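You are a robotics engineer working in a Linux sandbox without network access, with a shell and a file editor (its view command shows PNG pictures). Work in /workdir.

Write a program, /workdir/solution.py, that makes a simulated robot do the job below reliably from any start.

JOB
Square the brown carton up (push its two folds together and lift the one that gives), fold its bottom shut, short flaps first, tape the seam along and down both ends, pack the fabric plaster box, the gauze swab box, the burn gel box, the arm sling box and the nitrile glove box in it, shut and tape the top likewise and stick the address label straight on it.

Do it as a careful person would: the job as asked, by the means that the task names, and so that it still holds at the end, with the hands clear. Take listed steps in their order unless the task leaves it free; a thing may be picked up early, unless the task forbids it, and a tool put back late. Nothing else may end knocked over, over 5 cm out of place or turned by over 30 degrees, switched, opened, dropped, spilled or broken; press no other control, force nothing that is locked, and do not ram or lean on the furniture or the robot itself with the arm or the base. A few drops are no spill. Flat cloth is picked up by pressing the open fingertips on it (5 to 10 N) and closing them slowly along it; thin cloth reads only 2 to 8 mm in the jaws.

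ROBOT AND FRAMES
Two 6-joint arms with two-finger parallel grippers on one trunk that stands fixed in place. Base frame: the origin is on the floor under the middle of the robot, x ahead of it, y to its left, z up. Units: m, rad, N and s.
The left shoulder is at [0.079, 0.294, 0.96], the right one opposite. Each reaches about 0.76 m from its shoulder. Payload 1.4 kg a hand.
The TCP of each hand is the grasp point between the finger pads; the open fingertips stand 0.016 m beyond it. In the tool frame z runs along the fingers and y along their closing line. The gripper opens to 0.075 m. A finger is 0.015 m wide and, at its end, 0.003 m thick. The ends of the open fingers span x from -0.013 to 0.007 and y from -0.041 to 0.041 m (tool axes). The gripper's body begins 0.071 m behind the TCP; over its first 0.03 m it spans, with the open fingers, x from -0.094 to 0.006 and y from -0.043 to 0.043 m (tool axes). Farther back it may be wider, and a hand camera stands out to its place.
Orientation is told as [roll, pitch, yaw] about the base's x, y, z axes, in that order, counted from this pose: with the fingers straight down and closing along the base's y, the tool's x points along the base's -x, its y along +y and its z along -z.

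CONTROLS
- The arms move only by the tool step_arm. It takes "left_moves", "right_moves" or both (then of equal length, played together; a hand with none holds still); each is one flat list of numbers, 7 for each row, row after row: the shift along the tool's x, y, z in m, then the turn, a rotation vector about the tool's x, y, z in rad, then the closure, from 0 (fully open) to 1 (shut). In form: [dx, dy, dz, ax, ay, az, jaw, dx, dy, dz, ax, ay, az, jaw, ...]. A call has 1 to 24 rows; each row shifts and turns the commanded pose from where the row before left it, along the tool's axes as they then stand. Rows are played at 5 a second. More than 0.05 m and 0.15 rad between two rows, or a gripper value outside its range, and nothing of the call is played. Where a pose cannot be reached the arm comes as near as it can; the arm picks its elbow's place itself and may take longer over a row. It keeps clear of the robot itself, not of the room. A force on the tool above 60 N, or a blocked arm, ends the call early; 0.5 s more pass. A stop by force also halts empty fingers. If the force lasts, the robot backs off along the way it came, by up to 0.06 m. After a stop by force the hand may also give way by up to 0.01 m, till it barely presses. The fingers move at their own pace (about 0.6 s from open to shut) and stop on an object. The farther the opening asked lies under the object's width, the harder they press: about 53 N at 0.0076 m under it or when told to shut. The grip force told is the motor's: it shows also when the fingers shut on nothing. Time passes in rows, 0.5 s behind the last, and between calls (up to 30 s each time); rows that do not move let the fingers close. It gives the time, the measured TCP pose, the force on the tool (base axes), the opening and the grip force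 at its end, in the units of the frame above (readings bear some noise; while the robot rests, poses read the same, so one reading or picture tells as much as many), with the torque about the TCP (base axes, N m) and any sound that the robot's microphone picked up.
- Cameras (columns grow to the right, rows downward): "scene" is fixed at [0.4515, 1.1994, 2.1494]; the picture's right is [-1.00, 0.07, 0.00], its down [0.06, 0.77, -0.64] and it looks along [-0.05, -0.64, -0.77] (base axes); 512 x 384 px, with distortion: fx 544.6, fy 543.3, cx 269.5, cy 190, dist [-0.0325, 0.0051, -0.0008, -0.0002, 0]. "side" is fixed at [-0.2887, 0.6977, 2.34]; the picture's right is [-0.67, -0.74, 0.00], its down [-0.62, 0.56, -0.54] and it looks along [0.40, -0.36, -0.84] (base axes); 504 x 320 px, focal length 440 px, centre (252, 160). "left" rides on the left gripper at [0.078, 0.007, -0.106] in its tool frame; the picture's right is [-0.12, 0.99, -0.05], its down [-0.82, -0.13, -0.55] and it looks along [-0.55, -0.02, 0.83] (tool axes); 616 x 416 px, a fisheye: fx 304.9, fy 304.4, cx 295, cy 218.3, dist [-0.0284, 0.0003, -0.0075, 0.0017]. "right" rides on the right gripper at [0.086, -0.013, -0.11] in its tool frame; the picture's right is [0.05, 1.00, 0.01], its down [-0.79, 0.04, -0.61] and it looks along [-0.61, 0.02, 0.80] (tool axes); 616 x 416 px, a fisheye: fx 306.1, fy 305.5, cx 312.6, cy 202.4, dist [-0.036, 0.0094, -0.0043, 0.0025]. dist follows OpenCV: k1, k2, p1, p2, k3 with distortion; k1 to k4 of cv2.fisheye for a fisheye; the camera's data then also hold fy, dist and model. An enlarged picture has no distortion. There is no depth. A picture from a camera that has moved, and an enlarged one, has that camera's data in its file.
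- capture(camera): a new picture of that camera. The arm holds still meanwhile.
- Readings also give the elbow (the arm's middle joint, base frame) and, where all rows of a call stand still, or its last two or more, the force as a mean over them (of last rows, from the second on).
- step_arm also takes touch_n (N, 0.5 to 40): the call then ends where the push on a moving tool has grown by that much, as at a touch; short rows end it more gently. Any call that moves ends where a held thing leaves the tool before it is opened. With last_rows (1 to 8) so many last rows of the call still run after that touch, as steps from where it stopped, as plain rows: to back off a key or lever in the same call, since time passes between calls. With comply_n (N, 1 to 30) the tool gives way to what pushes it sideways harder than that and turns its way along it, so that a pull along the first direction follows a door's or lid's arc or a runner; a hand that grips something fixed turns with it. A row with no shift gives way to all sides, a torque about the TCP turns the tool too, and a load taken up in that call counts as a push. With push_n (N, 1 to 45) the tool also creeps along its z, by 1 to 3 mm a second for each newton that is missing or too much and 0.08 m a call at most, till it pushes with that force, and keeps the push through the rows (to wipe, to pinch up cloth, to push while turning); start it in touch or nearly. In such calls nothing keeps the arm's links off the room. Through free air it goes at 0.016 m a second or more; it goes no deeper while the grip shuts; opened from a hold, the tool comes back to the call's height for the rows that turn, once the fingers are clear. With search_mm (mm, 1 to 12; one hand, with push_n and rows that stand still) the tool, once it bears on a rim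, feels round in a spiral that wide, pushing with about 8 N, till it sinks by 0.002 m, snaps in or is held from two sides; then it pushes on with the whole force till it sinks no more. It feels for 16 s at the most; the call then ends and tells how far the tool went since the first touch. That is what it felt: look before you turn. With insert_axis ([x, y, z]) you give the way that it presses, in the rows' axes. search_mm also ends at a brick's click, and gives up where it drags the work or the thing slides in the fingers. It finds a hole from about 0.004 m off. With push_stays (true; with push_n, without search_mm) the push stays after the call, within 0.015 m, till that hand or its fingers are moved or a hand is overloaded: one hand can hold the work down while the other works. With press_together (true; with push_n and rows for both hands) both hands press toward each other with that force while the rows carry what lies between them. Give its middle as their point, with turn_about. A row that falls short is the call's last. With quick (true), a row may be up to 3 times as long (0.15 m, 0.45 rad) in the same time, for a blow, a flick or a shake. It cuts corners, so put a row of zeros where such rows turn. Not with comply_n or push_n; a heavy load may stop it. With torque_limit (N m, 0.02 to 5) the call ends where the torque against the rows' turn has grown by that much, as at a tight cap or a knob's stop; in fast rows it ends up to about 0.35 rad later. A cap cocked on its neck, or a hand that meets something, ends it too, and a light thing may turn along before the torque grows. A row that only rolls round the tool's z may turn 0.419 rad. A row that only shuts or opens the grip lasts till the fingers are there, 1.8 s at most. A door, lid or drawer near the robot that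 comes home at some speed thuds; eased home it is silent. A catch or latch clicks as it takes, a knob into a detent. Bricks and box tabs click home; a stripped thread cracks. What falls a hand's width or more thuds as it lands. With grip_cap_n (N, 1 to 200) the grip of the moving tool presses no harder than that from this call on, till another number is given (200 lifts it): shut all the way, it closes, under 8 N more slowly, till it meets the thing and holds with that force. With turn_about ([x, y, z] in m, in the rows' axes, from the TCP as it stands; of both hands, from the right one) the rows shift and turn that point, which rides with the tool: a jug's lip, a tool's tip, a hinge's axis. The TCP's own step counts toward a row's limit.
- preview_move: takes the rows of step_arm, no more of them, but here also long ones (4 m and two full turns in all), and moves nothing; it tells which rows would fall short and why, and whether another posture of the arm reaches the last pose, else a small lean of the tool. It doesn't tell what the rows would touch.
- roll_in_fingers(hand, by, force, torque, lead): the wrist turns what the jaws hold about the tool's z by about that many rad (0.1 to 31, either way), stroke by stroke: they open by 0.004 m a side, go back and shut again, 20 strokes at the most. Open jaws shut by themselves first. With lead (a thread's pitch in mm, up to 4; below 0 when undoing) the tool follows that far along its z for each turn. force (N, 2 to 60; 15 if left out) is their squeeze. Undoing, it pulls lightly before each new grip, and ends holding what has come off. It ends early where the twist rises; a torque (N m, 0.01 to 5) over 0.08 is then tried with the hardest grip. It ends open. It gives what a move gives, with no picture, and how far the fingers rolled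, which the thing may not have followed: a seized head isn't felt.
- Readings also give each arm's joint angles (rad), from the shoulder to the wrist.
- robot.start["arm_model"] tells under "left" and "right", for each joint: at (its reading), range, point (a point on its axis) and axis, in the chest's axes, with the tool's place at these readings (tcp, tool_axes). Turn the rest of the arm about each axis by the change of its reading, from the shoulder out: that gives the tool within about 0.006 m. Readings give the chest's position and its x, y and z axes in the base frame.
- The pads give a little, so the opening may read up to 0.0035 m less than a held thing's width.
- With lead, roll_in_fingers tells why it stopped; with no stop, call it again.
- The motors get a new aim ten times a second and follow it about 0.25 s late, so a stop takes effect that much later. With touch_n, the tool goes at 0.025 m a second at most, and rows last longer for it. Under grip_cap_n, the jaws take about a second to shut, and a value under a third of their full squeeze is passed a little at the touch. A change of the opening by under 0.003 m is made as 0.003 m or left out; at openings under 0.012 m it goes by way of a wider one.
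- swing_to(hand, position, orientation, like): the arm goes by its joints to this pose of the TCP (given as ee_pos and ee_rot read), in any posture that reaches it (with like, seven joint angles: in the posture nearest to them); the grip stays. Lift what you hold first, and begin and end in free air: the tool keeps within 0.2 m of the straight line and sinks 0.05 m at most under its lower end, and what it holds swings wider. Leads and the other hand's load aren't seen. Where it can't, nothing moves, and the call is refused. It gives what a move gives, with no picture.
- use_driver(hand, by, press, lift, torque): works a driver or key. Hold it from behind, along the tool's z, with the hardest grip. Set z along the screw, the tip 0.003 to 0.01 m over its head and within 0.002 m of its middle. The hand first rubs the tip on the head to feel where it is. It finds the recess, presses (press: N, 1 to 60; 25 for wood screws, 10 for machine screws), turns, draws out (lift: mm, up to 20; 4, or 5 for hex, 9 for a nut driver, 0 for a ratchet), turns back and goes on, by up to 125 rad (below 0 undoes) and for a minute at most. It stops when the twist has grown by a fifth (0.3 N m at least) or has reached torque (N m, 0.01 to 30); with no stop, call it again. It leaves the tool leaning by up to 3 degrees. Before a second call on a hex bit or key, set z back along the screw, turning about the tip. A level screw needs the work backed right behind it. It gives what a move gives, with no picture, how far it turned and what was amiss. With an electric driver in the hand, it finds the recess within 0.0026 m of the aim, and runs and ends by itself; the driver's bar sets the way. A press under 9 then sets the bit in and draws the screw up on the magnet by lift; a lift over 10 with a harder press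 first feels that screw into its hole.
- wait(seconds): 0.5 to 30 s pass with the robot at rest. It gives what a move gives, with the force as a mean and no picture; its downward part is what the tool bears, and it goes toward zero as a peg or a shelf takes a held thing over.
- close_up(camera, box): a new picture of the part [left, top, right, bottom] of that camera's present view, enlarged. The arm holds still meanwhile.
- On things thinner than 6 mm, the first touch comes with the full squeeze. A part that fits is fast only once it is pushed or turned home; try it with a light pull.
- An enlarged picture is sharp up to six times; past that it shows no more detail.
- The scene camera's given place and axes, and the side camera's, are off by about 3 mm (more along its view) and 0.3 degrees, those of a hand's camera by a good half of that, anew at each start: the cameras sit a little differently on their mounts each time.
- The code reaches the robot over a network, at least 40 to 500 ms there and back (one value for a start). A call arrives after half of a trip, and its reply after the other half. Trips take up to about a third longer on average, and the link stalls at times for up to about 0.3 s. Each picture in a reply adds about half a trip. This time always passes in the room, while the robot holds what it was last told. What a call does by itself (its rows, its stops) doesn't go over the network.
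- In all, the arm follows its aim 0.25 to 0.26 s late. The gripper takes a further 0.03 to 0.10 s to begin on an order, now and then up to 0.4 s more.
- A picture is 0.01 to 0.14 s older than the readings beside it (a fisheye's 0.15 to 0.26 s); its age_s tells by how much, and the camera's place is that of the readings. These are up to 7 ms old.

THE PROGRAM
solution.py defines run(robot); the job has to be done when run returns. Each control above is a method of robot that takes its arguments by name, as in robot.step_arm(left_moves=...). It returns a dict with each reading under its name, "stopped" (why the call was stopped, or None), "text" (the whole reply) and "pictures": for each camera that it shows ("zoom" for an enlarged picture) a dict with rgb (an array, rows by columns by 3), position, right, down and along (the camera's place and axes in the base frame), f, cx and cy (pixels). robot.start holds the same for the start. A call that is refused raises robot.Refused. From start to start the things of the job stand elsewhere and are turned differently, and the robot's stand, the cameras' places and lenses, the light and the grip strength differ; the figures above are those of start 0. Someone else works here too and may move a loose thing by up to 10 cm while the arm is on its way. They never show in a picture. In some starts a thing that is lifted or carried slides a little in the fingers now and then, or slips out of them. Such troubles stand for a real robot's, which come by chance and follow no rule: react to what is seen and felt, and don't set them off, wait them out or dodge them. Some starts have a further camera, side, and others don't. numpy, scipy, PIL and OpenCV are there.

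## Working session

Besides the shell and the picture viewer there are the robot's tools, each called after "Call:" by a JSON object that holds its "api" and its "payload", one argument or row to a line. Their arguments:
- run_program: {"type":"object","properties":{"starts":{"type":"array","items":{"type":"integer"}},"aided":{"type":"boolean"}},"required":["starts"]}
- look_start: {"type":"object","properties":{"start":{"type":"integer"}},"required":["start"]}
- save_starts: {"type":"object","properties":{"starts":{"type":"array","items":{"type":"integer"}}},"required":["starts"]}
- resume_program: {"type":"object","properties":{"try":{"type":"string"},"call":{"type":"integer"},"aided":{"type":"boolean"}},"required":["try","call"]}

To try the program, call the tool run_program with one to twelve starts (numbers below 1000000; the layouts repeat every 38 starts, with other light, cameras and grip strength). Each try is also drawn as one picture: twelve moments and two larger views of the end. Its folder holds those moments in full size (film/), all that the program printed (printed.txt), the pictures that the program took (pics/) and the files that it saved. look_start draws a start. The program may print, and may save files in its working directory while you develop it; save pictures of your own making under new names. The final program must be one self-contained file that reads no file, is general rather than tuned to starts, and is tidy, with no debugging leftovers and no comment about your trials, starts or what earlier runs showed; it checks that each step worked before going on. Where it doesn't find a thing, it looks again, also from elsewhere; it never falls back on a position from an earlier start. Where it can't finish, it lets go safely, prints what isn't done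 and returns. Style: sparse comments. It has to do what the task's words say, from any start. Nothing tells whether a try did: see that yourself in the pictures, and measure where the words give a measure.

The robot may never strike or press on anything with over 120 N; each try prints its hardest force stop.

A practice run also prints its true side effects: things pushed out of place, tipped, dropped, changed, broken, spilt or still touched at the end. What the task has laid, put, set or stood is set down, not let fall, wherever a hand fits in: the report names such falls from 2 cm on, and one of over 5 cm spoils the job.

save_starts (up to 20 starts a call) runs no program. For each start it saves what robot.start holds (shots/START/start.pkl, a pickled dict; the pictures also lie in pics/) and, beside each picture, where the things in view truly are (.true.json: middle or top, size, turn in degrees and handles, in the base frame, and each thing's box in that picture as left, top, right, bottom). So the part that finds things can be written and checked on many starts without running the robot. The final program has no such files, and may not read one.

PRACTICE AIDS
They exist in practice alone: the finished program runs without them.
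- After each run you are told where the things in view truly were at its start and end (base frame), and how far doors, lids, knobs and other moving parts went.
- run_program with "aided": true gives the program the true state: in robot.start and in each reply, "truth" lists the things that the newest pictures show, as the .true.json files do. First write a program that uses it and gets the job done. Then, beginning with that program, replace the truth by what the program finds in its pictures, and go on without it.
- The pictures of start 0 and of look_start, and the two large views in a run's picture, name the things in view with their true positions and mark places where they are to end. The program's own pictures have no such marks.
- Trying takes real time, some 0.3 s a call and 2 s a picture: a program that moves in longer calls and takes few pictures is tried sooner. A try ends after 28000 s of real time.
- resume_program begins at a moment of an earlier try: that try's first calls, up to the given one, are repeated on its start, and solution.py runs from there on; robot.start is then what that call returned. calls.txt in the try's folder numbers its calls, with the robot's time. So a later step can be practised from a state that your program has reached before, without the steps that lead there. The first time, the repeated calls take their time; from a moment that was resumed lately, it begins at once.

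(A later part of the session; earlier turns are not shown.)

```bash
cd /workdir && cat src/00_base.py src/10_space.py
```

```text
"""Erect a carton, tape its bottom, pack five boxes, tape its top and label it."""
from dataclasses import dataclass, field, replace
from itertools import product

import cv2
import numpy as np
from scipy import sparse
from scipy.ndimage import map_coordinates
from scipy.optimize import least_squares
from scipy.sparse.csgraph import connected_components, dijkstra
from scipy.spatial.distance import cdist
from scipy.spatial.transform import Rotation

X, Y, Z = np.eye(3)
DOWN = np.diag([-1.0, 1.0, -1.0])
rad = np.radians


class Failed(Exception):
    """A step could not be done."""


# ---------------------------------------------------------------- geometry

def vec(*values):
    return np.array(values, float)


def norm(v):
    return np.sqrt(np.einsum("...i,...i", v, v))


def unit(v):
    return np.asarray(v, float) / np.maximum(norm(v), 1e-12)[..., None]


def wrap(angle, period=2 * np.pi):
    return (angle + period / 2) % period - period / 2


def skew(v):
    return np.cross(np.eye(3), np.asarray(v, float)[..., None, :])


def turn(axis, angle):
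    k = skew(axis)
    angle = np.asarray(angle, float)[..., None, None]
    return np.eye(3) + np.sin(angle) * k + (1 - np.cos(angle)) * (k @ k)


def exp(rotvec):
    return Rotation.from_rotvec(rotvec).as_matrix()


def log(matrix):
    return Rotation.from_matrix(matrix).as_rotvec()


def aim(z, x):
    """Axes with the given z, and x as near the given one as can be."""
    z = unit(z)
    x = unit(x - z * np.dot(x, z))
    return np.column_stack([x, np.cross(z, x), z])


def pose(position=(0, 0, 0), axes=np.eye(3)):
    position, axes = np.asarray(position, float), np.asarray(axes)
    T = np.zeros(np.broadcast_shapes(position.shape[:-1], axes.shape[:-2]) + (4, 4))
    T[..., :3, :3], T[..., :3, 3], T[..., 3, 3] = axes, position, 1
    return T


def inv(T):
    return np.linalg.inv(T)


def at(T, points):
    return np.asarray(points, float) @ T[:3, :3].T + T[:3, 3]


def shifted(T, by):
    return pose(by) @ T


def turned(T, point, axis, angle):
    return pose(point, turn(axis, angle)) @ pose(-point) @ T


def yaw_of(v):
    return np.arctan2(v[1], v[0])


def apart(A, B):
    return norm(B[:3, 3] - A[:3, 3]), norm(log(A[:3, :3].T @ B[:3, :3]))


def between(A, B, share):
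    share = np.asarray(share, float)[..., None]
    return pose(A[:3, 3] + share * (B[:3, 3] - A[:3, 3]), A[:3, :3] @ exp(share * log(A[:3, :3].T @ B[:3, :3])))


# ---------------------------------------------------------------- cameras

class View:
    """A picture with its lens and its camera's pose."""

    def __init__(self, name, data):
        self.name, self.rgb = name, np.asarray(data["rgb"], np.uint8)
        self.f = vec(data["f"], data.get("fy", data["f"]))
        self.c = vec(data["cx"], data["cy"])
        self.model, self.dist = data.get("model"), data.get("dist")
        self.size = vec(*self.rgb.shape[1::-1])
        u, _, v = np.linalg.svd(np.column_stack([data["right"], data["down"], data["along"]]))
        self.told = self.T = pose(data["position"], u @ v)

    def _stretch(self, angle):
        return np.polyval(np.r_[self.dist[3::-1], 1], angle * angle)

    def pixels(self, points):
        v = (np.asarray(points, float) - self.T[:3, 3]) @ self.T[:3, :3]
        if self.model == "fisheye":
            angle = np.minimum(np.arctan2(norm(v[..., :2]), v[..., 2]), 1.5)
            xy = unit(v[..., :2]) * (angle * self._stretch(angle))[..., None]
        else:
            xy = v[..., :2] / np.maximum(v[..., 2:], 1e-3)
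            if self.model:
                k1, k2, p1, p2, k3 = self.dist
                r2 = np.minimum(norm(xy) ** 2, 2)[..., None]
                xy = xy * (1 + r2 * (k1 + r2 * (k2 + r2 * k3)) + 2 * xy @ vec(p2, p1)[:, None]) + r2 * vec(p2, p1)
        return xy * self.f + self.c

    def own_rays(self, pixels):
        xy = (np.asarray(pixels, float).reshape(-1, 2) - self.c) / self.f
        if self.model == "fisheye":
            angle = norm(xy)
            for _ in range(8):
                angle = norm(xy) / self._stretch(np.minimum(angle, 1.5))
            return np.column_stack([unit(xy) * np.sin(angle)[:, None], np.cos(angle)])
        if self.model:
            xy = cv2.undistortPoints(xy[:, None], np.eye(3), np.asarray(self.dist, float))[:, 0]
        return unit(np.column_stack([xy, np.ones(len(xy))]))

    def on_plane(self, pixels, point, normal=Z):
        rays = self.own_rays(pixels) @ self.T[:3, :3].T
        return self.T[:3, 3] + rays * ((point - self.T[:3, 3]) @ normal / (rays @ normal))[:, None]

    def shows(self, pixels, border=2):
        inside = np.all((pixels >= border) & (pixels <= self.size - 1 - border), axis=-1)
        if self.model == "fisheye":
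            inside &= norm((pixels - self.c) / self.f) < 0.98
        return inside


# ---------------------------------------------------------------- arm model

UPPER, FORE, FORE_BEND, WRIST = 0.264, 0.25224, 0.24017, 0.074
WRIST_TO_TCP = vec(0.044, 0, 0.1663)
LOW = vec(-2.58, -1.535, 0.035, -1.535, -1.535, -2.059)
HIGH = vec(2.58, 2.059, 3.054, 1.535, 1.535, 2.059)
USUAL = vec(0, 0.2, 1.7, 1.24, 0, 0)
STIFFNESS = vec(80, 80, 80, 10, 10, 10)
STICTION = vec(0.005, 0.016, 0.014, 0.010, 0.0075, 0.009)
FLEX = vec(0.001, 0.001, 0.001, 0.011, 0.015, 0.015)


class Arm:
    """Kinematics of one arm; all methods take stacks of poses or joint angles."""

    def __init__(self, base):
        self.base = base

    def links(self, q):
        """Frames at shoulder, elbow, first and second wrist joint, the roll joint and the TCP."""
        q = np.moveaxis(np.asarray(q, float), -1, 0)
        shoulder = pose(self.base, turn(Z, q[0])) @ pose((0.02, 0, 0), turn(Y, q[1]))
        elbow = shoulder @ pose((0, 0, UPPER), turn(Y, q[2]))
        pitch = elbow @ pose((-0.06, 0, 0.245), turn(Y, q[3]))
        swing = pitch @ pose((0, 0, WRIST), turn(X, q[4]))
        roll = swing @ pose(axes=turn(Z, q[5]))
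        return shoulder, elbow, pitch, swing, roll, roll @ pose(WRIST_TO_TCP)

    def tool(self, q):
        return self.links(q)[-1]

    def joints(self, T):
        """Joint angles for tool poses, and their least distance from a limit."""
        w = T[..., :3, 3] - T[..., :3, :3] @ WRIST_TO_TCP - self.base
        q1 = np.arctan2(w[..., 1], w[..., 0])
        M = turn(Z, -q1) @ T[..., :3, :3]
        pitch = wrap(np.arctan2(M[..., 0, 2], M[..., 2, 2]) - 2.4) + 2.4
        x = norm(w[..., :2]) - 0.02 - WRIST * np.sin(pitch)
        z = w[..., 2] - WRIST * np.cos(pitch)
        reach = np.hypot(x, z)
        bend = np.arccos(np.clip((reach ** 2 - UPPER ** 2 - FORE ** 2) / (2 * UPPER * FORE), -1, 1))
        q2 = np.arctan2(x, z) - np.arctan2(FORE * np.sin(bend), UPPER + FORE * np.cos(bend))
        q3 = bend + FORE_BEND
        q = np.stack([q1, q2, q3, pitch - q2 - q3, np.arcsin(np.clip(-M[..., 1, 2], -1, 1)),
                      np.arctan2(M[..., 1, 0], M[..., 1, 1])], axis=-1)
        return q, np.minimum(np.minimum(q - LOW, HIGH - q).min(axis=-1), (UPPER + FORE - reach) * 10)

    def torques(self, q, point, force):
        """Joint torques of a force at a point given in tool axes."""
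        *frames, tcp = self.links(q)
        axes = [Z] + [F[:3, k] for F, k in zip(frames, (1, 1, 1, 0, 2))]
        places = [self.base] + [F[:3, 3] for F in frames]
        return np.sum(np.cross(at(tcp, point) - places, force) * axes, axis=1)

    def own_weight(self, q):
        """Rough joint torques of the arm's own weight."""
        _, elbow, pitch, _, _, tcp = self.links(q)
        masses = ((1.2, elbow[:3, 3], 2), (1.37, pitch[:3, 3], 3), (0.5, at(pitch, (-0.05, 0, 0.11)), 4),
                  (0.55, at(tcp, (-0.044, 0, -0.09)), 6))
        return sum(self.torques(q, at(inv(tcp), place), -9.81 * mass * Z) * (np.arange(6) < joints)
                   for mass, place, joints in masses)


# ---------------------------------------------------------------- clearance

@dataclass
class Block:
    """A box-shaped obstacle; a contact that is meant is allowed for by slack."""
    T: np.ndarray
    size: np.ndarray
    slack: float = 0.0

    def distance(self, points):
        d = np.abs((points - self.T[:3, 3]) @ self.T[:3, :3]) - np.asarray(self.size) / 2
        return norm(np.maximum(d, 0)) + np.minimum(d.max(axis=-1), 0) + self.slack

    @property
    def corners(self):
        return at(self.T, np.array(list(product((-0.5, 0.5), repeat=3))) * self.size)


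@dataclass
class Cluster:
    """An obstacle made of balls, each as x, y, z and radius."""
    balls: np.ndarray

    def distance(self, points):
        return (cdist(points.reshape(-1, 3), self.balls[:, :3]) - self.balls[:, 3]).min(axis=1).reshape(points.shape[:-1])


def string(start, end, radius, count):
    return np.linspace(vec(*start, radius), vec(*end, radius), count)


def placed(T, balls):
    centres = balls[:, :3] @ T[..., :3, :3].mT + T[..., None, :3, 3]
    return np.concatenate([centres, np.broadcast_to(balls[:, 3:], centres.shape[:-1] + (1,))], axis=-1)


# z, thickness and the x of the back edge
SECTIONS = ((0.0145, 0.003, -0.008), (0.009, 0.004, -0.014), (0.003, 0.005, -0.019), (-0.004, 0.007, -0.025),
            (-0.012, 0.011, -0.032), (-0.022, 0.015, -0.039), (-0.033, 0.019, -0.05), (-0.046, 0.023, -0.072),
            (-0.06, 0.026, -0.098))
FINGER = np.vstack([string((back + t / 2, t / 2, z), (0.007 - t / 2, t / 2, z), t / 2, 4) for z, t, back in SECTIONS])
PALM = np.vstack([string((-0.088, y, -0.083), (-0.005, y, -0.083), 0.015, 5) for y in (-0.033, 0, 0.033)]
                 + [string((-0.044, 0, -0.11), (-0.044, 0, -0.18), 0.036, 3),
                    string((0.005, 0, -0.128), (0.065, 0, -0.122), 0.012, 4), [(0.087, 0, -0.118, 0.026)]])
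LIMBS = (string((0, 0, 0.09), (0, 0, UPPER), 0.048, 4), string((-0.055, 0, 0.05), (-0.06, 0, 0.245), 0.042, 5),
         np.vstack([string((-0.04, 0, WRIST), (-0.075, 0, WRIST), 0.036, 2), [(-0.055, 0, 0.03, 0.036)]]))


def tool_balls(gap):
    finger = FINGER + (0, gap / 2, 0, 0)
    return np.vstack([finger, finger * (1, -1, 1, 1), PALM])


def clearance(balls, obstacles, enough=0.05):
    """Least distance between each set of balls and the obstacles."""
    least = np.full(len(balls), enough)
    leaders = np.arange(balls.shape[1]) // 6 * 6
    reach = np.maximum.reduceat(norm(balls[..., :3] - balls[:, leaders, :3]) + balls[..., 3], leaders[::6], axis=1)
    for obstacle in obstacles:
        near = obstacle.distance(balls[:, ::6, :3]) - reach < least[:, None]
        if near.any():
            sets, which = np.nonzero(near[:, leaders // 6])
            np.minimum.at(least, sets, obstacle.distance(balls[sets, which, :3]) - balls[sets, which, 3])
    return least


def eased(blocks, slack):
    return [replace(block, slack=slack) for block in blocks]
```

```bash
cd /workdir && cat src/20_rig.py src/30_calib.py
```

```text
# ---------------------------------------------------------------- moving

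OPEN_WIDTH = 0.075
MOST_ROWS = 24
TIP = vec(0.005, 0, 0.016)


@dataclass
class Aim:
    """A true tool pose, the opening, and the force that a point of the tool is to exert there."""
    T: np.ndarray
    gap: float = None
    push: np.ndarray = field(default_factory=lambda: np.zeros(3))
    point: np.ndarray = field(default_factory=lambda: TIP)


class Hand(Arm):
    """An arm with its calibration, its last order and its last readings."""

    def __init__(self, name, start):
        model = start["arm_model"][name]
        super().__init__(vec(*model["point"][0][:2], model["point"][1][2]) + start["chest position"])
        self.name, self.side = name, 1 if name == "left" else -1
        self.offset, self.shift, self.flex, self.stiction = np.zeros(6), np.zeros(3), FLEX, STICTION
        self.heading, self.trim = np.zeros(6), np.zeros(6)
        self.load, self.held = (0.0, np.zeros(3)), np.zeros((0, 4))
        self.read(start)
        self.order = self.told
        self.goal = Aim(self.T, OPEN_WIDTH)
        self.lens = View(name, start["pictures"][name])
        self.mount = inv(self.told) @ self.lens.told

    def read(self, reply):
        angles = Rotation.from_euler("xyz", reply[self.name + "_ee_rot"])
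        self.told = pose(reply[self.name + "_ee_pos"] + self.shift, angles.as_matrix() @ DOWN)
        self.q = self.joints(self.told)[0]
        self.gap = reply[self.name + "_gripper_width"]

    @property
    def strain(self):
        """Joint torques from outside, as the joints' lag behind their order shows them."""
        return (self.q - self.joints(self.order)[0] + self.heading * self.stiction) * STIFFNESS

    @property
    def true_q(self):
        return self.q + self.offset + self.flex * (self.own_weight(self.q) + self.strain)

    @property
    def T(self):
        return self.tool(self.true_q)

    def balls(self, q, gap=None):
        shoulder, elbow, pitch, _, _, tcp = self.links(q)
        tool = np.vstack([tool_balls(self.gap if gap is None else gap), self.held])
        return np.concatenate([placed(T, part) for T, part in zip((tcp, shoulder, elbow, pitch), (tool, *LIMBS))], axis=-2)

    def obstacle(self, T=None, gap=None):
        balls = self.balls(self.true_q if T is None else self.joints(T)[0], gap)
        return Cluster(balls[(balls[:, 3] > 0.009) | (np.arange(len(balls)) % 3 == 0)])

    def weight(self, q):
        return self.torques(q, self.load[1], -9.81 * self.load[0] * Z)

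    def weigh(self, centre):
        """The mass that hangs at a point of the tool."""
        per_kilo = self.torques(self.q, centre, -9.81 * Z) / (STICTION * STIFFNESS)
        return per_kilo @ (self.strain / (STICTION * STIFFNESS)) / (per_kilo @ per_kilo)

    def levers(self, point):
        return np.column_stack([self.torques(self.q, point, axis) for axis in (X, Y, Z)])

    def felt(self, point=TIP):
        """The force on a point of the tool, without the load's weight."""
        trust = 1 / (STICTION * STIFFNESS)
        return np.linalg.lstsq(self.levers(point) * trust[:, None], (self.strain - self.weight(self.q)) * trust)[0]

    @property
    def miss(self):
        return at(self.goal.T, self.goal.point) - at(self.T, self.goal.point)

    def lacking(self):
        """The force that would take the tool's point to its goal."""
        levers = self.levers(self.goal.point)
        return np.linalg.solve(levers.T / STIFFNESS @ levers + np.eye(3) / 1500, self.miss)

    def orders(self, aims):
        """Poses to command so that the soft, sticky joints reach the aims."""
        out, last = [], self.joints(self.goal.T)[0]
        for goal in aims:
            q = self.joints(goal.T)[0]
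            self.heading = np.clip(self.heading + (q - last) / 0.003, -1, 1)
            outside = self.weight(q) - self.torques(q, goal.point, goal.push)
            motor = q - self.offset - self.flex * (self.own_weight(q) + outside)
            motor += self.heading * self.stiction + self.trim - outside / STIFFNESS
            out.append(self.tool(np.clip(motor, LOW + 0.004, HIGH - 0.004)))
            last = q
        return out

    def row(self, order, gap):
        step = inv(self.order) @ order
        self.order = order
        return [*step[:3, 3], *log(step[:3, :3]), np.clip(1 - gap / OPEN_WIDTH, 0, 1)]


def rows_of(start, aims, counts):
    """Aims for single rows: so many for each leg of the way."""
    out = []
    for goal, count in zip(aims, counts):
        goal = replace(goal, gap=start.gap if goal.gap is None else goal.gap)
        for share in np.arange(1, count + 1) / count:
            out.append(replace(goal, T=between(start.T, goal.T, share),
                               push=start.push + share * (goal.push - start.push)))
        start = goal
    return out


class Rig:
    """The robot, moved in true coordinates."""

    def __init__(self, robot):
        self.robot, self.heard = robot, ""
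        self.left, self.right = self.hands = [Hand(name, robot.start) for name in ("left", "right")]
        self.fixed = {name: View(name, data) for name, data in robot.start["pictures"].items()
                      if name in ("scene", "side")}

    def other(self, hand):
        return self.right if hand is self.left else self.left

    def call(self, name, **arguments):
        reply = getattr(self.robot, name)(**arguments)
        for hand in self.hands:
            if hand.name + "_ee_pos" in reply:
                hand.read(reply)
        self.heard += " " + str(reply.get("heard", ""))
        return reply

    def hears(self, sound):
        """Whether the sound came since this was last asked."""
        heard, self.heard = self.heard, ""
        return sound in heard

    def move(self, ways, speed=0.15, spin=0.55, rest=0, **options):
        """Move hands along their lists of aims, leg by leg together. Returns why it stopped, or None."""
        ways = {hand: [a if isinstance(a, Aim) else Aim(a) for a in way] for hand, way in ways.items()}
        legs = max(map(len, ways.values()))
        counts = np.ones(legs + rest, int)
        for hand, way in ways.items():
            way += way[-1:] * (len(counts) - len(way))
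            for k, (a, b) in enumerate(zip([hand.goal] + way, way)):
                far, angle = apart(a.T, b.T)
                counts[k] = max(counts[k], np.ceil(5 * max(far / speed, angle / spin, norm(b.push - a.push) / 8) - 1e-6))
        rows = {hand: rows_of(hand.goal, way, counts) for hand, way in ways.items()}
        orders = {hand: hand.orders(rows[hand]) for hand in ways}
        steps = []
        for k in range(counts.sum()):
            spans = {hand: (orders[hand][k - 1] if k else hand.order, orders[hand][k]) for hand in ways}
            parts = int(max(np.max(vec(*apart(*span)) / (0.049, 0.148)) for span in spans.values())) + 1
            steps += [{hand: (between(*spans[hand], (i + 1) / parts), rows[hand][k]) for hand in ways}
                      for i in range(parts)]
        for first in range(0, len(steps), MOST_ROWS):
            batch = steps[first:first + MOST_ROWS]
            before = {hand: (hand.order, hand.goal) for hand in ways}
            moves = {hand.name + "_moves": [float(x) for step in batch
                                            for x in hand.row(step[hand][0], step[hand][1].gap)] for hand in ways}
            stopped = self.call("step_arm", **moves, **options)["stopped"]
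            for hand in ways:
                hand.goal = batch[-1][hand][1]
            if stopped:
                self._stopped_in([before] + batch)
                return stopped
        return None

    def _stopped_in(self, steps):
        step = min(steps, key=lambda s: sum(np.dot(apart(hand.told, s[hand][0]), (1, 0.1)) for hand in s))
        for hand in step:
            hand.order, hand.heading = hand.told, np.zeros(6)
            hand.goal = Aim(hand.T, step[hand][1].gap)

    def go(self, hand, *aims, **how):
        return self.move({hand: aims}, **how)

    def lead(self, ways, most=6.0, sliding=False, speed=0.05):
        """Move against a resistance, leg by leg, making up the force that lacks; when sliding, only across the push."""
        extra = {hand: np.zeros(3) for hand in ways}
        for aims in zip(*ways.values()):
            for hand, goal in zip(ways, aims):
                extra[hand] -= sliding * unit(goal.push) * (extra[hand] @ unit(goal.push))
                extra[hand] *= most / max(norm(extra[hand]), most)
            if self.move({hand: [replace(goal, push=goal.push + extra[hand])] for hand, goal in zip(ways, aims)}, speed):
                raise Failed("an arm was blocked")
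            for hand in ways:
                extra[hand] += 0.8 * hand.lacking()

    def grip(self, hand, gap, force=200):
        self.go(hand, replace(hand.goal, gap=gap), rest=3 if force == 200 else 7, grip_cap_n=force)
        return hand.gap

    def settle(self, hand, within=0.0015, point=TIP):
        """Take out what is left of the error, in free air."""
        for _ in range(3):
            if norm(at(hand.T, point) - at(hand.goal.T, point)) < within:
                break
            miss = hand.joints(hand.goal.T)[0] - hand.true_q
            short = miss * hand.heading > 0
            hand.trim += np.clip(miss, -0.05, 0.05) * (short | (np.abs(miss) > hand.stiction))
            hand.heading = np.where(~short & (np.abs(miss) > 0.003), 0.6 * np.sign(miss), hand.heading)
            self.go(hand, hand.goal, rest=1)

    def swing(self, hand, T):
        """Go by the joints; this also makes the commanded pose known again."""
        hand.trim = np.zeros(6)
        goal = Aim(T, hand.goal.gap)
        order = hand.orders([goal])[0]
        angles = Rotation.from_matrix(order[:3, :3] @ DOWN).as_euler("xyz")
        try:
            reply = self.call("swing_to", hand=hand.name, position=(order[:3, 3] - hand.shift).tolist(),
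                              orientation=angles.tolist())
        except self.robot.Refused:
            return False
        if reply["stopped"]:
            self._stopped_in([{hand: (order, goal)}])
            return False
        hand.order, hand.goal = order, goal
        return True

    def camera(self, name):
        """The named camera's lens at its present, true pose."""
        if name in self.fixed:
            return self.fixed[name]
        hand = getattr(self, name)
        hand.lens.T = hand.T @ hand.mount
        return hand.lens

    def look(self, name, points=None):
        """A whole picture, or an enlarged one of the part that holds the points (None if out of view)."""
        camera = self.camera(name)
        if points is None:
            view = View(name, self.call("capture", camera=name)["pictures"][name])
        else:
            pixels = camera.pixels(points)
            low, high = np.maximum(pixels.min(axis=0) - 3, 0), np.minimum(pixels.max(axis=0) + 3, camera.size)
            if np.any(high - low < 12):
                return None
            try:
                reply = self.call("close_up", camera=name, box=[int(x) for x in (*low, *high)])
            except self.robot.Refused:
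                return None
            view = View(name, reply["pictures"]["zoom"])
        view.T = camera.T
        return view


# ---------------------------------------------------------------- calibration

def features(view):
    sift = cv2.SIFT_create(1500, contrastThreshold=0.02, enable_precise_upscale=True)
    keys, looks = sift.detectAndCompute(cv2.cvtColor(view.rgb, cv2.COLOR_RGB2GRAY), None)
    if len(keys) < 2:
        return np.tile(Z, (2, 1)), np.zeros((2, 128), np.float32)
    return view.own_rays([key.pt for key in keys]), np.sqrt(looks / looks.sum(axis=1, keepdims=True))


def matches(one, two, A, B):
    """Indices of the features that two pictures share, taken from poses A and B."""
    likeness = one[1] @ two[1].T
    a, b = np.arange(len(likeness)), likeness.argmax(axis=1)
    best, mutual = likeness[a, b], likeness.argmax(axis=0)[b] == a
    likeness[a, b] = 0
    good = mutual & (1 - best < 0.6 * (1 - likeness.max(axis=1)))
    ra, rb = one[0][a], two[0][b]
    baseline = B[:3, 3] - A[:3, 3]
    if norm(baseline) < 1e-4:
        good &= norm(ra - rb) < 0.002
        return a[good], b[good]
    good &= np.abs(np.cross(ra @ A[:3, :3].T, rb @ B[:3, :3].T) @ unit(baseline)) < 0.2
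    good &= (ra[:, 2] > 0.3) & (rb[:, 2] > 0.3) & (norm(ra - rb) > 0.01)
    a, b, ra, rb = a[good], b[good], ra[good], rb[good]
    if len(a) >= 12:
        _, fits = cv2.findEssentialMat(ra[:, :2] / ra[:, 2:], rb[:, :2] / rb[:, 2:], np.eye(3), cv2.RANSAC, 0.99, 0.003)
        if fits is not None and fits.sum() >= 10:
            return a[fits.ravel() > 0], b[fits.ravel() > 0]
    return a[:0], b[:0]


def tracks(views):
    """Sightings of points seen thrice or more: the view's number, the point's number and the ray."""
    found = [features(view) for view in views]
    first = np.cumsum([0] + [len(rays) for rays, _ in found])
    links = np.hstack([np.array(matches(found[i], found[j], views[i].T, views[j].T)) + first[[i, j], None]
                       for i in range(len(views)) for j in range(i)])
    graph = sparse.coo_matrix((np.ones(links.shape[1]), links), (first[-1],) * 2)
    label = connected_components(graph, directed=False)[1]
    keep = np.bincount(label)[label] >= 3
    if keep.sum() < 200:
        raise Failed("the cameras show too little to calibrate the arms")
    seen_in = np.repeat(np.arange(len(views)), np.diff(first))
    return seen_in[keep], np.unique(label[keep], return_inverse=True)[1], np.vstack([f[0] for f in found])[keep]


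def summed(index, values, shape):
    total = np.zeros(shape + values.shape[1:])
    np.add.at(total, index, values)
    return total


def adjust(views, poses_of, spread):
    """Bundle adjustment of the parameters behind the views' poses. Returns them and the well seen points."""
    view, point, rays = tracks(views)
    focal = vec(*[v.f[0] for v in views])[view]
    x, N, K, eye = np.zeros(len(spread)), point.max() + 1, len(views), np.eye(3)
    T = poses_of(x)[view]
    d = np.einsum("nij,nj->ni", T[:, :3, :3], rays)
    across = eye - d[:, :, None] * d[:, None]
    P = np.linalg.solve(summed(point, across + 1e-3 * eye, (N,)),
                        summed(point, across @ T[:, :3, 3:] + 1e-3 * (T[:, :3, 3:] + 0.4 * d[..., None]), (N,)))[..., 0]
    for step in range(24):
        T = poses_of(x)
        moved = (poses_of(x + 1e-6 * np.eye(len(x))) - T) / 1e-6
        turns = (moved[..., :3, :3] @ T[:, :3, :3].mT)[..., [2, 0, 1], [1, 2, 0]]
        D = np.concatenate([moved[..., :3, 3], turns], axis=2).reshape(len(x), -1).T
        d = np.einsum("nij,nj->ni", T[view, :3, :3], rays)
        far, v = norm(P[point] - T[view, :3, 3]), unit(P[point] - T[view, :3, 3])
        miss = (v - d) * focal[:, None]
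        scale = max(0.7, 20 * 0.75 ** step)
        w = ((far > 0.08) / (scale ** 2 + norm(miss) ** 2))[:, None, None]
        by_point = (eye - v[:, :, None] * v[:, None]) * (focal / far)[:, None, None]
        by_view = np.concatenate([-by_point, skew(v) * focal[:, None, None]], axis=2)
        V = inv(summed(point, w * by_point @ by_point, (N,)) + 10 * eye)
        W = summed((point, view), w * by_view.mT @ by_point, (N, K)).reshape(N, K * 6, 3)
        U = sparse.block_diag(list(summed(view, w * by_view.mT @ by_view, (K,)))).toarray()
        point_slope = summed(point, w * by_point @ miss[..., None], (N,))
        slope = summed(view, w * by_view.mT @ miss[..., None], (K,)).ravel() - (W @ V @ point_slope).sum(axis=0)[:, 0]
        curve = U - np.tensordot(W @ V, W, ([0, 2], [0, 2]))
        dx = -np.linalg.solve(D.T @ curve @ D + np.diag(spread ** -2), D.T @ slope + x / spread ** 2)
        x += dx
        P -= (V @ (point_slope + W.mT @ (D @ dx)[:, None]))[..., 0]
    return x, P[np.bincount(point, norm(miss) < 1.2) >= 4]


def calibrate(rig, views):
    """Find the arms' offsets and flex and the cameras' true places from pictures of the room."""
    fixed = list(rig.fixed)
    per_hand = np.r_[0.015, 0.015, 0.015, 0.06, 0.06, 0.06, FLEX * 0.6, [0.002] * 3, [0.003] * 3, [0.005] * 6]
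    per_view = vec(0.001, 0.001, 0.001, 0.002, 0.003, 0.004)
    spread = np.r_[per_hand, per_hand, np.tile([0.004] * 3 + [0.005] * 3, len(fixed)), np.tile(per_view, len(views))]
    on_hand = [[k for k, view in enumerate(views) if view.name == hand.name] for hand in rig.hands]
    angles = [np.array([views[k].q for k in own]) for own in on_hand]
    weights = [np.array([hand.own_weight(q) for q in own]) for hand, own in zip(rig.hands, angles)]

    def nudged(T, by):
        return T @ pose(by[..., :3], turn(unit(by[..., 3:]), norm(by[..., 3:])))

    def base_shift(hand, offset, flex, error):
        # the readings are nearly right at the fingertips of an arm in its usual posture
        truly = USUAL + offset + (FLEX + flex) * hand.own_weight(USUAL)
        return error[..., :3] + (hand.tool(USUAL) - hand.tool(truly))[..., :3, 3]

    def poses_of(x):
        T = np.zeros(x.shape[:-1] + (len(views), 4, 4))
        x = x.reshape(x.shape[:-1] + (-1, 6))
        for k, name in enumerate(fixed):
            T[..., [view.name == name for view in views], :, :] = nudged(rig.fixed[name].told, x[..., [8 + k], :])
        for k, hand in enumerate(rig.hands):
            offset, flex, mount, error = (x[..., [4 * k + i], :] for i in range(4))
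            q = angles[k] + offset + (FLEX + flex) * weights[k] + x[..., 8 + len(fixed):, :][..., on_hand[k], :]
            tools = shifted(hand.tool(q), base_shift(hand, offset, flex, error))
            T[..., on_hand[k], :, :] = tools @ nudged(hand.mount, mount)
        return T

    best, points = adjust(views, poses_of, spread)
    for view, T in zip(views, poses_of(best)):
        view.T = T
    best = best.reshape(-1, 6)
    for k, name in enumerate(fixed):
        rig.fixed[name].T = nudged(rig.fixed[name].told, best[8 + k])
    for k, hand in enumerate(rig.hands):
        hand.offset, flex, mount, error = best[4 * k:4 * k + 4]
        hand.flex, hand.mount = FLEX + flex, nudged(hand.mount, mount)
        hand.shift = base_shift(hand, hand.offset, flex, error)
        hand.base = hand.base + hand.shift
        hand.told, hand.order = shifted(hand.told, hand.shift), shifted(hand.order, hand.shift)
        hand.goal = Aim(hand.T, hand.goal.gap)
    return points


# x, y (towards the hand's own side), z, roll, pitch, yaw of the left hand; the right one mirrors them
OUTLOOKS = ((0.36, 0.45, 0.96, 0.0, 0.05, 0.1), (0.38, 0.36, 0.93, -0.15, -0.1, -1.3),
            (0.30, 0.22, 0.99, -0.5, -0.1, 0.2), (0.44, 0.22, 0.98, 0.3, -0.5, -0.7),
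            (0.42, 0.10, 0.93, -0.4, -0.1, 0.8), (0.38, 0.02, 0.98, -0.2, -0.2, -0.1),
            (0.36, -0.12, 0.95, -0.6, -0.3, 0.2), (0.33, 0.05, 0.92, 0.4, -0.2, -1.5),
            (0.28, 0.15, 0.93, 0.1, 0.1, -0.3))


def parked(rig, hand):
    """A pose beside the work that leaves the scene camera the best view."""
    eye = rig.fixed["scene"].told[:3, 3]
    sight = unit(np.array(list(product(np.linspace(0.28, 0.62, 5), np.linspace(-0.5, 0.5, 11), (0.8,)))) - eye)
    poses = np.array([pose((0.06, 0.3 * hand.side, 0), turn(Z, bearing * hand.side)) @ pose((out, 0, 1.0), turn(Y, -0.25) @ DOWN)
                      for bearing, out in product((1.0, 1.4, 0.6, 1.8), (0.24, 0.16))])
    balls = hand.balls(hand.joints(poses)[0])
    hidden = norm(np.cross(balls[:, :, None, :3] - eye, sight)) < balls[..., 3:]
    return poses[np.argmin(hidden.any(axis=1).sum(axis=1) + 0.5 * np.arange(len(poses)))]


def survey(rig):
    """Look at the bench from many sides and calibrate. Returns the views and the points found in them."""
    for hand in rig.hands:
        rig.swing(hand, parked(rig, hand))
    views = []
    for name in rig.fixed:
        views.append(rig.look(name))
        for y in (-0.3, 0, 0.3):
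            views.append(rig.look(name, vec(0.52, y, 0.8) + np.array(list(product((-0.25, 0.25), (-0.2, 0.2), (0,))))))
    for hand in rig.hands:
        lags = []
        for x, y, z, roll, pitch, yaw in OUTLOOKS:
            axes = Rotation.from_euler("xyz", (roll * hand.side, pitch, yaw * hand.side)).as_matrix() @ DOWN
            T = pose((x, y * hand.side, z), axes)
            if rig.swing(hand, hand.tool(hand.joints(T)[0] + 0.03 * vec(1, 1, -1, 1, 1, 1) * (-1) ** len(lags))):
                rig.go(hand, T, speed=0.03, rest=2)
                views.append(rig.look(hand.name))
                views[-1].q = hand.q
                lags.append((hand.joints(hand.order)[0] - hand.q) * hand.heading)
        if len(lags) < 4:
            raise Failed("the %s arm cannot look around" % hand.name)
        hand.stiction = np.clip(np.mean(lags, axis=0), 0.4 * STICTION, 2 * STICTION)
        rig.swing(hand, parked(rig, hand))
    views = [view for view in views if view]
    return views, calibrate(rig, views)
```

```bash
cd /workdir && cat src/40_plan.py src/45_things.py src/55_square.py
```

```text
# ---------------------------------------------------------------- planning

TRUNK = [Block(pose((-0.07, 0, 0.86)), (0.42, 0.9, 0.09)), Block(pose((-0.07, 0, 0.45)), (0.36, 0.36, 0.8))]


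def all_axes(steepest=1.75, step=0.22):
    """Tool axes spread evenly over the directions from straight down to a little above level."""
    out = []
    for tilt in np.arange(0, steepest, step):
        for bearing in np.linspace(0, 2 * np.pi, max(1, round(2 * np.pi * np.sin(tilt) / step)), endpoint=False):
            lean = turn(turn(Z, bearing) @ Y, -tilt) @ DOWN
            out += list(lean @ turn(Z, np.arange(20) * np.pi / 10))
    return np.array(out)


ANY_AXES = all_axes()


def facing(direction, within):
    return ANY_AXES[ANY_AXES[:, :, 2] @ unit(direction) > np.cos(within)]


def touching(place, axes, point=TIP):
    """Tool poses that bring a point of the tool to a place."""
    return pose(place, axes) @ pose(-np.asarray(point))


def pinches(places, closing, step=0.12):
    """Tool poses at the places that close along a direction."""
    axes = aim(closing, vec(0.31, 0.47, 0.83))[:, [1, 2, 0]] @ turn(Y, np.arange(0, 2 * np.pi, step))
    axes = np.vstack([axes, axes @ turn(Z, np.pi)])
    return pose(np.reshape(places, (-1, 1, 3)), axes).reshape(-1, 4, 4)


def unease(hand, T, obstacles, gap, room=0.015):
    """Cost of tool poses for being near joint limits or obstacles; over 100 where they cannot be taken."""
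    q, margin = hand.joints(T)
    cost = np.where(margin > 0.05, 0.03 / np.maximum(margin, 0.05) ** 1.5 + 0.05 * norm(q[:, 4:]) ** 2, 1e4)
    usable = np.flatnonzero(cost < 100)
    if len(usable):
        clear = clearance(hand.balls(q[usable], gap), obstacles, room)
        cost[usable] += 4 * (1 - clear / room) ** 2 + 100 * (clear < 0)
    return cost


def best_way(hand, stations, gap, liking=0.0, room=0.015, steady=3.0):
    """One pose from each station's (poses, obstacles), turning little between them. Returns the poses and their cost."""
    total, trail, last = None, [], None
    for T, obstacles in stations:
        cost = unease(hand, T, obstacles, gap, room) + liking
        keep = np.argsort(cost)[:400]
        T, cost = T[keep], cost[keep]
        if last is None:
            total, back = cost, None
        else:
            turning = cdist(T[:, :3, :3].reshape(-1, 9), last[:, :3, :3].reshape(-1, 9)) / np.sqrt(2)
            through = total + steady * turning * (1 + 3 * turning)
            total, back = cost + through.min(axis=1), through.argmin(axis=1)
        trail.append((T, back))
        last = T
    k, way = total.argmin(), []
    for T, back in trail[::-1]:
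        way.append(T[k])
        k = None if back is None else back[k]
    return way[::-1], total.min()


def route(hand, start, end, obstacles, gap, room=0.025):
    """Joint angles along a free way from start to end, or None."""
    weights = vec(0.45, 0.4, 0.35, 0.25, 0.2, 0.1)
    at_ends = np.minimum(clearance(hand.balls(np.array([start, end]), gap), obstacles) - 0.002, room)

    def free(q):
        needed = np.minimum((at_ends + 0.15 * cdist(q * weights, [start * weights, end * weights])).min(axis=1), room)
        return clearance(hand.balls(q, gap), obstacles) >= needed

    def line(a, b):
        return np.linspace(a, b, int(norm((b - a) * weights) / 0.012) + 2)

    if free(line(start, end)).all():
        return line(start, end)
    random = np.random.default_rng(0)
    backed = [hand.joints(shifted(T, up * Z) @ pose((0, 0, -back))) for T in hand.tool([start, end])
              for up, back in product((0, 0.03, 0.07, 0.14), (0, 0.03, 0.07, 0.12))]
    for count, spread in ((150, 0.3), (500, 0.55)):
        nodes = start + random.uniform(-0.15, 1.15, (count, 1)).clip(0, 1) * (end - start)
        nodes += random.normal(0, spread, (count, 6)) * random.uniform(0.2, 1, (count, 1))
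        nodes = np.vstack([nodes.clip(LOW + 0.1, HIGH - 0.1)] + [q.clip(LOW + 0.05, HIGH - 0.05) for q, _ in backed])
        nodes = np.vstack([start, end, nodes[free(nodes) & (norm(hand.joints(hand.tool(nodes))[0] - nodes) < 1e-3)]])
        length = cdist(nodes * weights, nodes * weights) + 0.01
        checked = set()
        for _ in range(2 * count):
            far, before = dijkstra(length, indices=1, return_predecessors=True)
            if np.isinf(far[0]):
                break
            path = [0]
            while path[-1] != 1:
                path.append(before[path[-1]])
            for a, b in zip(path, path[1:]):
                if (a, b) not in checked and not free(line(nodes[a], nodes[b])).all():
                    length[a, b] = length[b, a] = 0
                    break
                checked.add((a, b))
            else:
                return np.vstack([line(nodes[a], nodes[b]) for a, b in zip(path, path[1:])])
    return None


def travel(rig, hand, T, obstacles, gap=None, speed=0.22):
    """Take a hand through free air to a pose."""
    if gap is not None and abs(gap - hand.goal.gap) > 0.002:
        rig.grip(hand, gap)
    obstacles = [*obstacles, *TRUNK, rig.other(hand).obstacle()]
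    start = np.clip(hand.joints(hand.goal.T)[0], LOW, HIGH)
    way = route(hand, start, hand.joints(T)[0], obstacles, None)
    if way is None:
        raise Failed("the %s arm finds no free way" % hand.name)
    hand.trim = np.zeros(6)
    if rig.go(hand, *hand.tool(way[:0:-3][::-1]), speed=speed, spin=0.7):
        raise Failed("the %s arm met something on its way" % hand.name)


def stand_off(hand, T, obstacles, gap=None, way=None, room=0.028):
    """The nearest pose in free air behind this one, or in a given direction from it."""
    backed = shifted(T, np.arange(0.02, 0.16, 0.01)[:, None] * (-T[:3, 2] if way is None else unit(way)))
    q, margin = hand.joints(backed)
    return backed[np.argmax(clearance(hand.balls(q, gap), obstacles, room) - np.cumsum(margin < 0.04))]


def reach(rig, hand, T, obstacles, gap=None, way=None):
    """Travel to a stand-off, and ease in from there."""
    travel(rig, hand, stand_off(hand, T, obstacles, gap, way), obstacles, gap)
    rig.go(hand, T, speed=0.06)
    rig.settle(hand, 0.002)


def withdraw(rig, hand, obstacles, way=None):
    hand.trim = np.zeros(6)
    rig.go(hand, stand_off(hand, hand.goal.T, obstacles, None, way), speed=0.07)


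# ---------------------------------------------------------------- the things

CARD = 0.003
LENGTH, WIDTH, FLAP = 0.22, 0.15, 0.076
HALF, HALF_WIDTH = 0.1135, 0.0785
LONG_PIVOT, SHORT_PIVOT = 0.0505, 0.047
WALLS = ("front", "right", "back", "left")
BOTTOM, TOP = -1, 1


@dataclass
class Carton:
    """x runs from the left wall to the right one, y to the front wall, z to the top; shear is 90 degrees when square."""
    T: np.ndarray
    shear: float = np.pi / 2
    folds: dict = field(default_factory=dict)

    def wall(self, name):
        """A frame in the wall's middle with y outward and z to the top, and the wall's length."""
        slant = WIDTH * vec(np.cos(self.shear), -np.sin(self.shear), 0)
        corners = vec(-LENGTH / 2, WIDTH / 2, 0) + np.array([0 * X, LENGTH * X, LENGTH * X + slant, slant, 0 * X])
        a, b = corners[WALLS.index(name):][:2]
        return self.T @ pose((a + b) / 2, aim(Z, b - a)) @ pose((0, 0.002, 0)), norm(b - a)

    def flap(self, name, end, fold=None):
        """A frame in the middle of the flap's crease with y out of its outer face and z to its free edge."""
        T, length = self.wall(name)
        fold = self.folds.get((name, end), 0) if fold is None else fold
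        pivot = LONG_PIVOT if length > 0.2 else SHORT_PIVOT
        return T @ pose((0, 0, end * pivot), np.diag([end, 1, end]) @ turn(X, fold)), length - 0.006

    def folds_at(self):
        """The middles of the two edges along which the carton was laid flat."""
        return at(self.T, [(-LENGTH / 2, WIDTH / 2, 0),
                           (LENGTH / 2 + WIDTH * np.cos(self.shear), WIDTH * (0.5 - np.sin(self.shear)), 0)])

    def folded(self, end, **folds):
        return replace(self, folds={**self.folds, **{(name, end): fold for name, fold in folds.items()}})

    def panels(self):
        out = {}
        for name in WALLS:
            T, length = self.wall(name)
            out[name] = Block(T, vec(length, CARD, 2 * (LONG_PIVOT if length > 0.2 else SHORT_PIVOT)))
            for end in (BOTTOM, TOP):
                T, length = self.flap(name, end)
                out[name, end] = Block(T @ pose((0, 0, FLAP / 2)), vec(length, CARD, FLAP))
        return out

    def blocks(self, *touched, slack=0.012):
        return [replace(block, slack=slack * (key in touched)) for key, block in self.panels().items()]


# the tape gun lying on its side: x to its nose, z up from the middle of the roll
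HANDLE, ROLL, ROLLER = vec(-0.09, -0.017, 0), vec(0.029, 0.008, 0), vec(0.1415, -0.049, 0)
ROLLER_RADIUS = 0.012


def gun_blocks(T):
    return [Block(T @ pose(HANDLE), vec(0.127, 0.023, 0.032)), Block(T @ pose((0.116, -0.038, 0)), vec(0.076, 0.05, 0.058)),
            *(Block(T @ pose(ROLL, turn(Z, k * np.pi / 4)), vec(0.104, 0.043, 0.058)) for k in range(4))]


# ---------------------------------------------------------------- squaring the carton

CREASE = 0.35
TIP_THICKNESS = 0.0032


def corner_first(push, side):
    """Tool axes that lead with the front corner of one fingertip."""
    x, y, z = (ANY_AXES.mT @ push).T * vec(1, side, 1)[:, None]
    return ANY_AXES[(x > 0.15) & (y > 0.15) & (z - 0.14 * y > 0.1)]


def fold_way(hand, stages, room, shear_tilt=0.0):
    """Poses that keep a fingertip's corner in a fold. At first the other finger rests on the table and sets its height."""
    k, side = (1 - hand.side) // 2, -hand.side
    height = stages[0].folds_at()[k, 2] - stages[0].folds_at()[0, 2] + 0.0035
    gap = max(height / 0.45 - 2 * TIP_THICKNESS, 0)
    stations = []
    for stage in stages:
        fold, opposite = stage.folds_at()[[k, 1 - k]]
        axes = corner_first(unit((opposite - fold) * (1, 1, k)), side)
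        if stage is stages[0]:
            rise = side * axes[:, 2, 1]
            axes = axes[(rise > 0.3 + 0.2 * (1 - k)) & (rise < 0.6) & (axes[:, 2, 0] < -0.05)]
        near = [Block(pose(fold), (0.03,) * 3)]
        stations.append((touching(fold, axes, (0.007, side * (gap / 2 + TIP_THICKNESS), 0.016)),
                         eased(room[:1] + stage.blocks(), 0.004) + room[1:] + TRUNK))
    way, cost = best_way(hand, stations, gap, room=0.008)
    gap = max(height / (side * way[0][2, 1]) - 2 * TIP_THICKNESS, 0) * k
    return [T[:3, :3] for T in way], gap, cost


def square(rig, bench, force=14.0, slide=0.075):
    flat, room = bench.carton, bench.room()
    along = flat.T[:3, 0]
    stages = [replace(flat, T=shifted(flat.T, along * slide * (1 - max(np.cos(shear), 0))), shear=shear)
              for shear in rad([2, 32, 60, 85, 108])]
    axes, corners = {}, {}
    for k, hand in enumerate(rig.hands):
        axes[hand], gap, cost = fold_way(hand, stages, room)
        rig.grip(hand, gap)
        corners[hand] = vec(0.007, -hand.side * (hand.gap / 2 + TIP_THICKNESS), 0.016)
        beside = touching(flat.folds_at()[k] - 0.008 * hand.side * along + 0.008 * Z, axes[hand][0], corners[hand])
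        reach(rig, hand, beside, room + flat.blocks(), way=Z)

    def aims(n, force, off=0.0, down=0.0, lift=0.0):
        folds = stages[n].folds_at()
        across = unit(folds[1] - folds[0])
        return {hand: [Aim(touching(fold - off * hand.side * along + lift * Z, axes[hand][n], corners[hand]), None,
                           force * hand.side * across - down * Z, corners[hand])] for hand, fold in zip(rig.hands, folds)}

    def span():
        return norm(np.subtract(*[at(hand.T, corners[hand]) for hand in rig.hands]))

    rig.corners = corners
    rig.move(aims(0, 0, 0.008, 4), speed=0.03)
    rig.move(aims(0, 6, 0, 3), speed=0.02)
    rig.move(aims(0, force), speed=0.02)
    for n in range(1, 5):
        lever = LENGTH * WIDTH * np.sin(stages[n].shear) / norm(np.subtract(*stages[n].folds_at()))
        rig.move(aims(n, force if n == 1 else CREASE / lever, lift=0.003), speed=0.06)
    left, right = rig.hands
    last = stages[-1]
    hinge, axis = at(last.T, (LENGTH / 2, WIDTH / 2, 0)), -last.T[:3, 2]
    fold = at(right.goal.T, corners[right])

    def bent(shear, down):
        place = hinge + turn(axis, rad(shear) - last.shear) @ (fold - hinge)
        return Aim(touching(place, axes[right][-1], corners[right]), None, -down * (Z + 0.2 * along), corners[right])

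    rig.go(right, bent(115, 5), speed=0.04)
    rig.go(left, left.goal.T)
    withdraw(rig, left, room + replace(last, shear=rad(135)).blocks(), way=0.3 * Z - along)
    rig.go(right, bent(125, 4), bent(136, 5), speed=0.04, rest=12)
    rig.go(right, bent(120, 1.5), bent(105, 1), bent(90, 0), speed=0.04)
    withdraw(rig, right, room + replace(last, shear=rad(85)).blocks(), way=Z + along)
```

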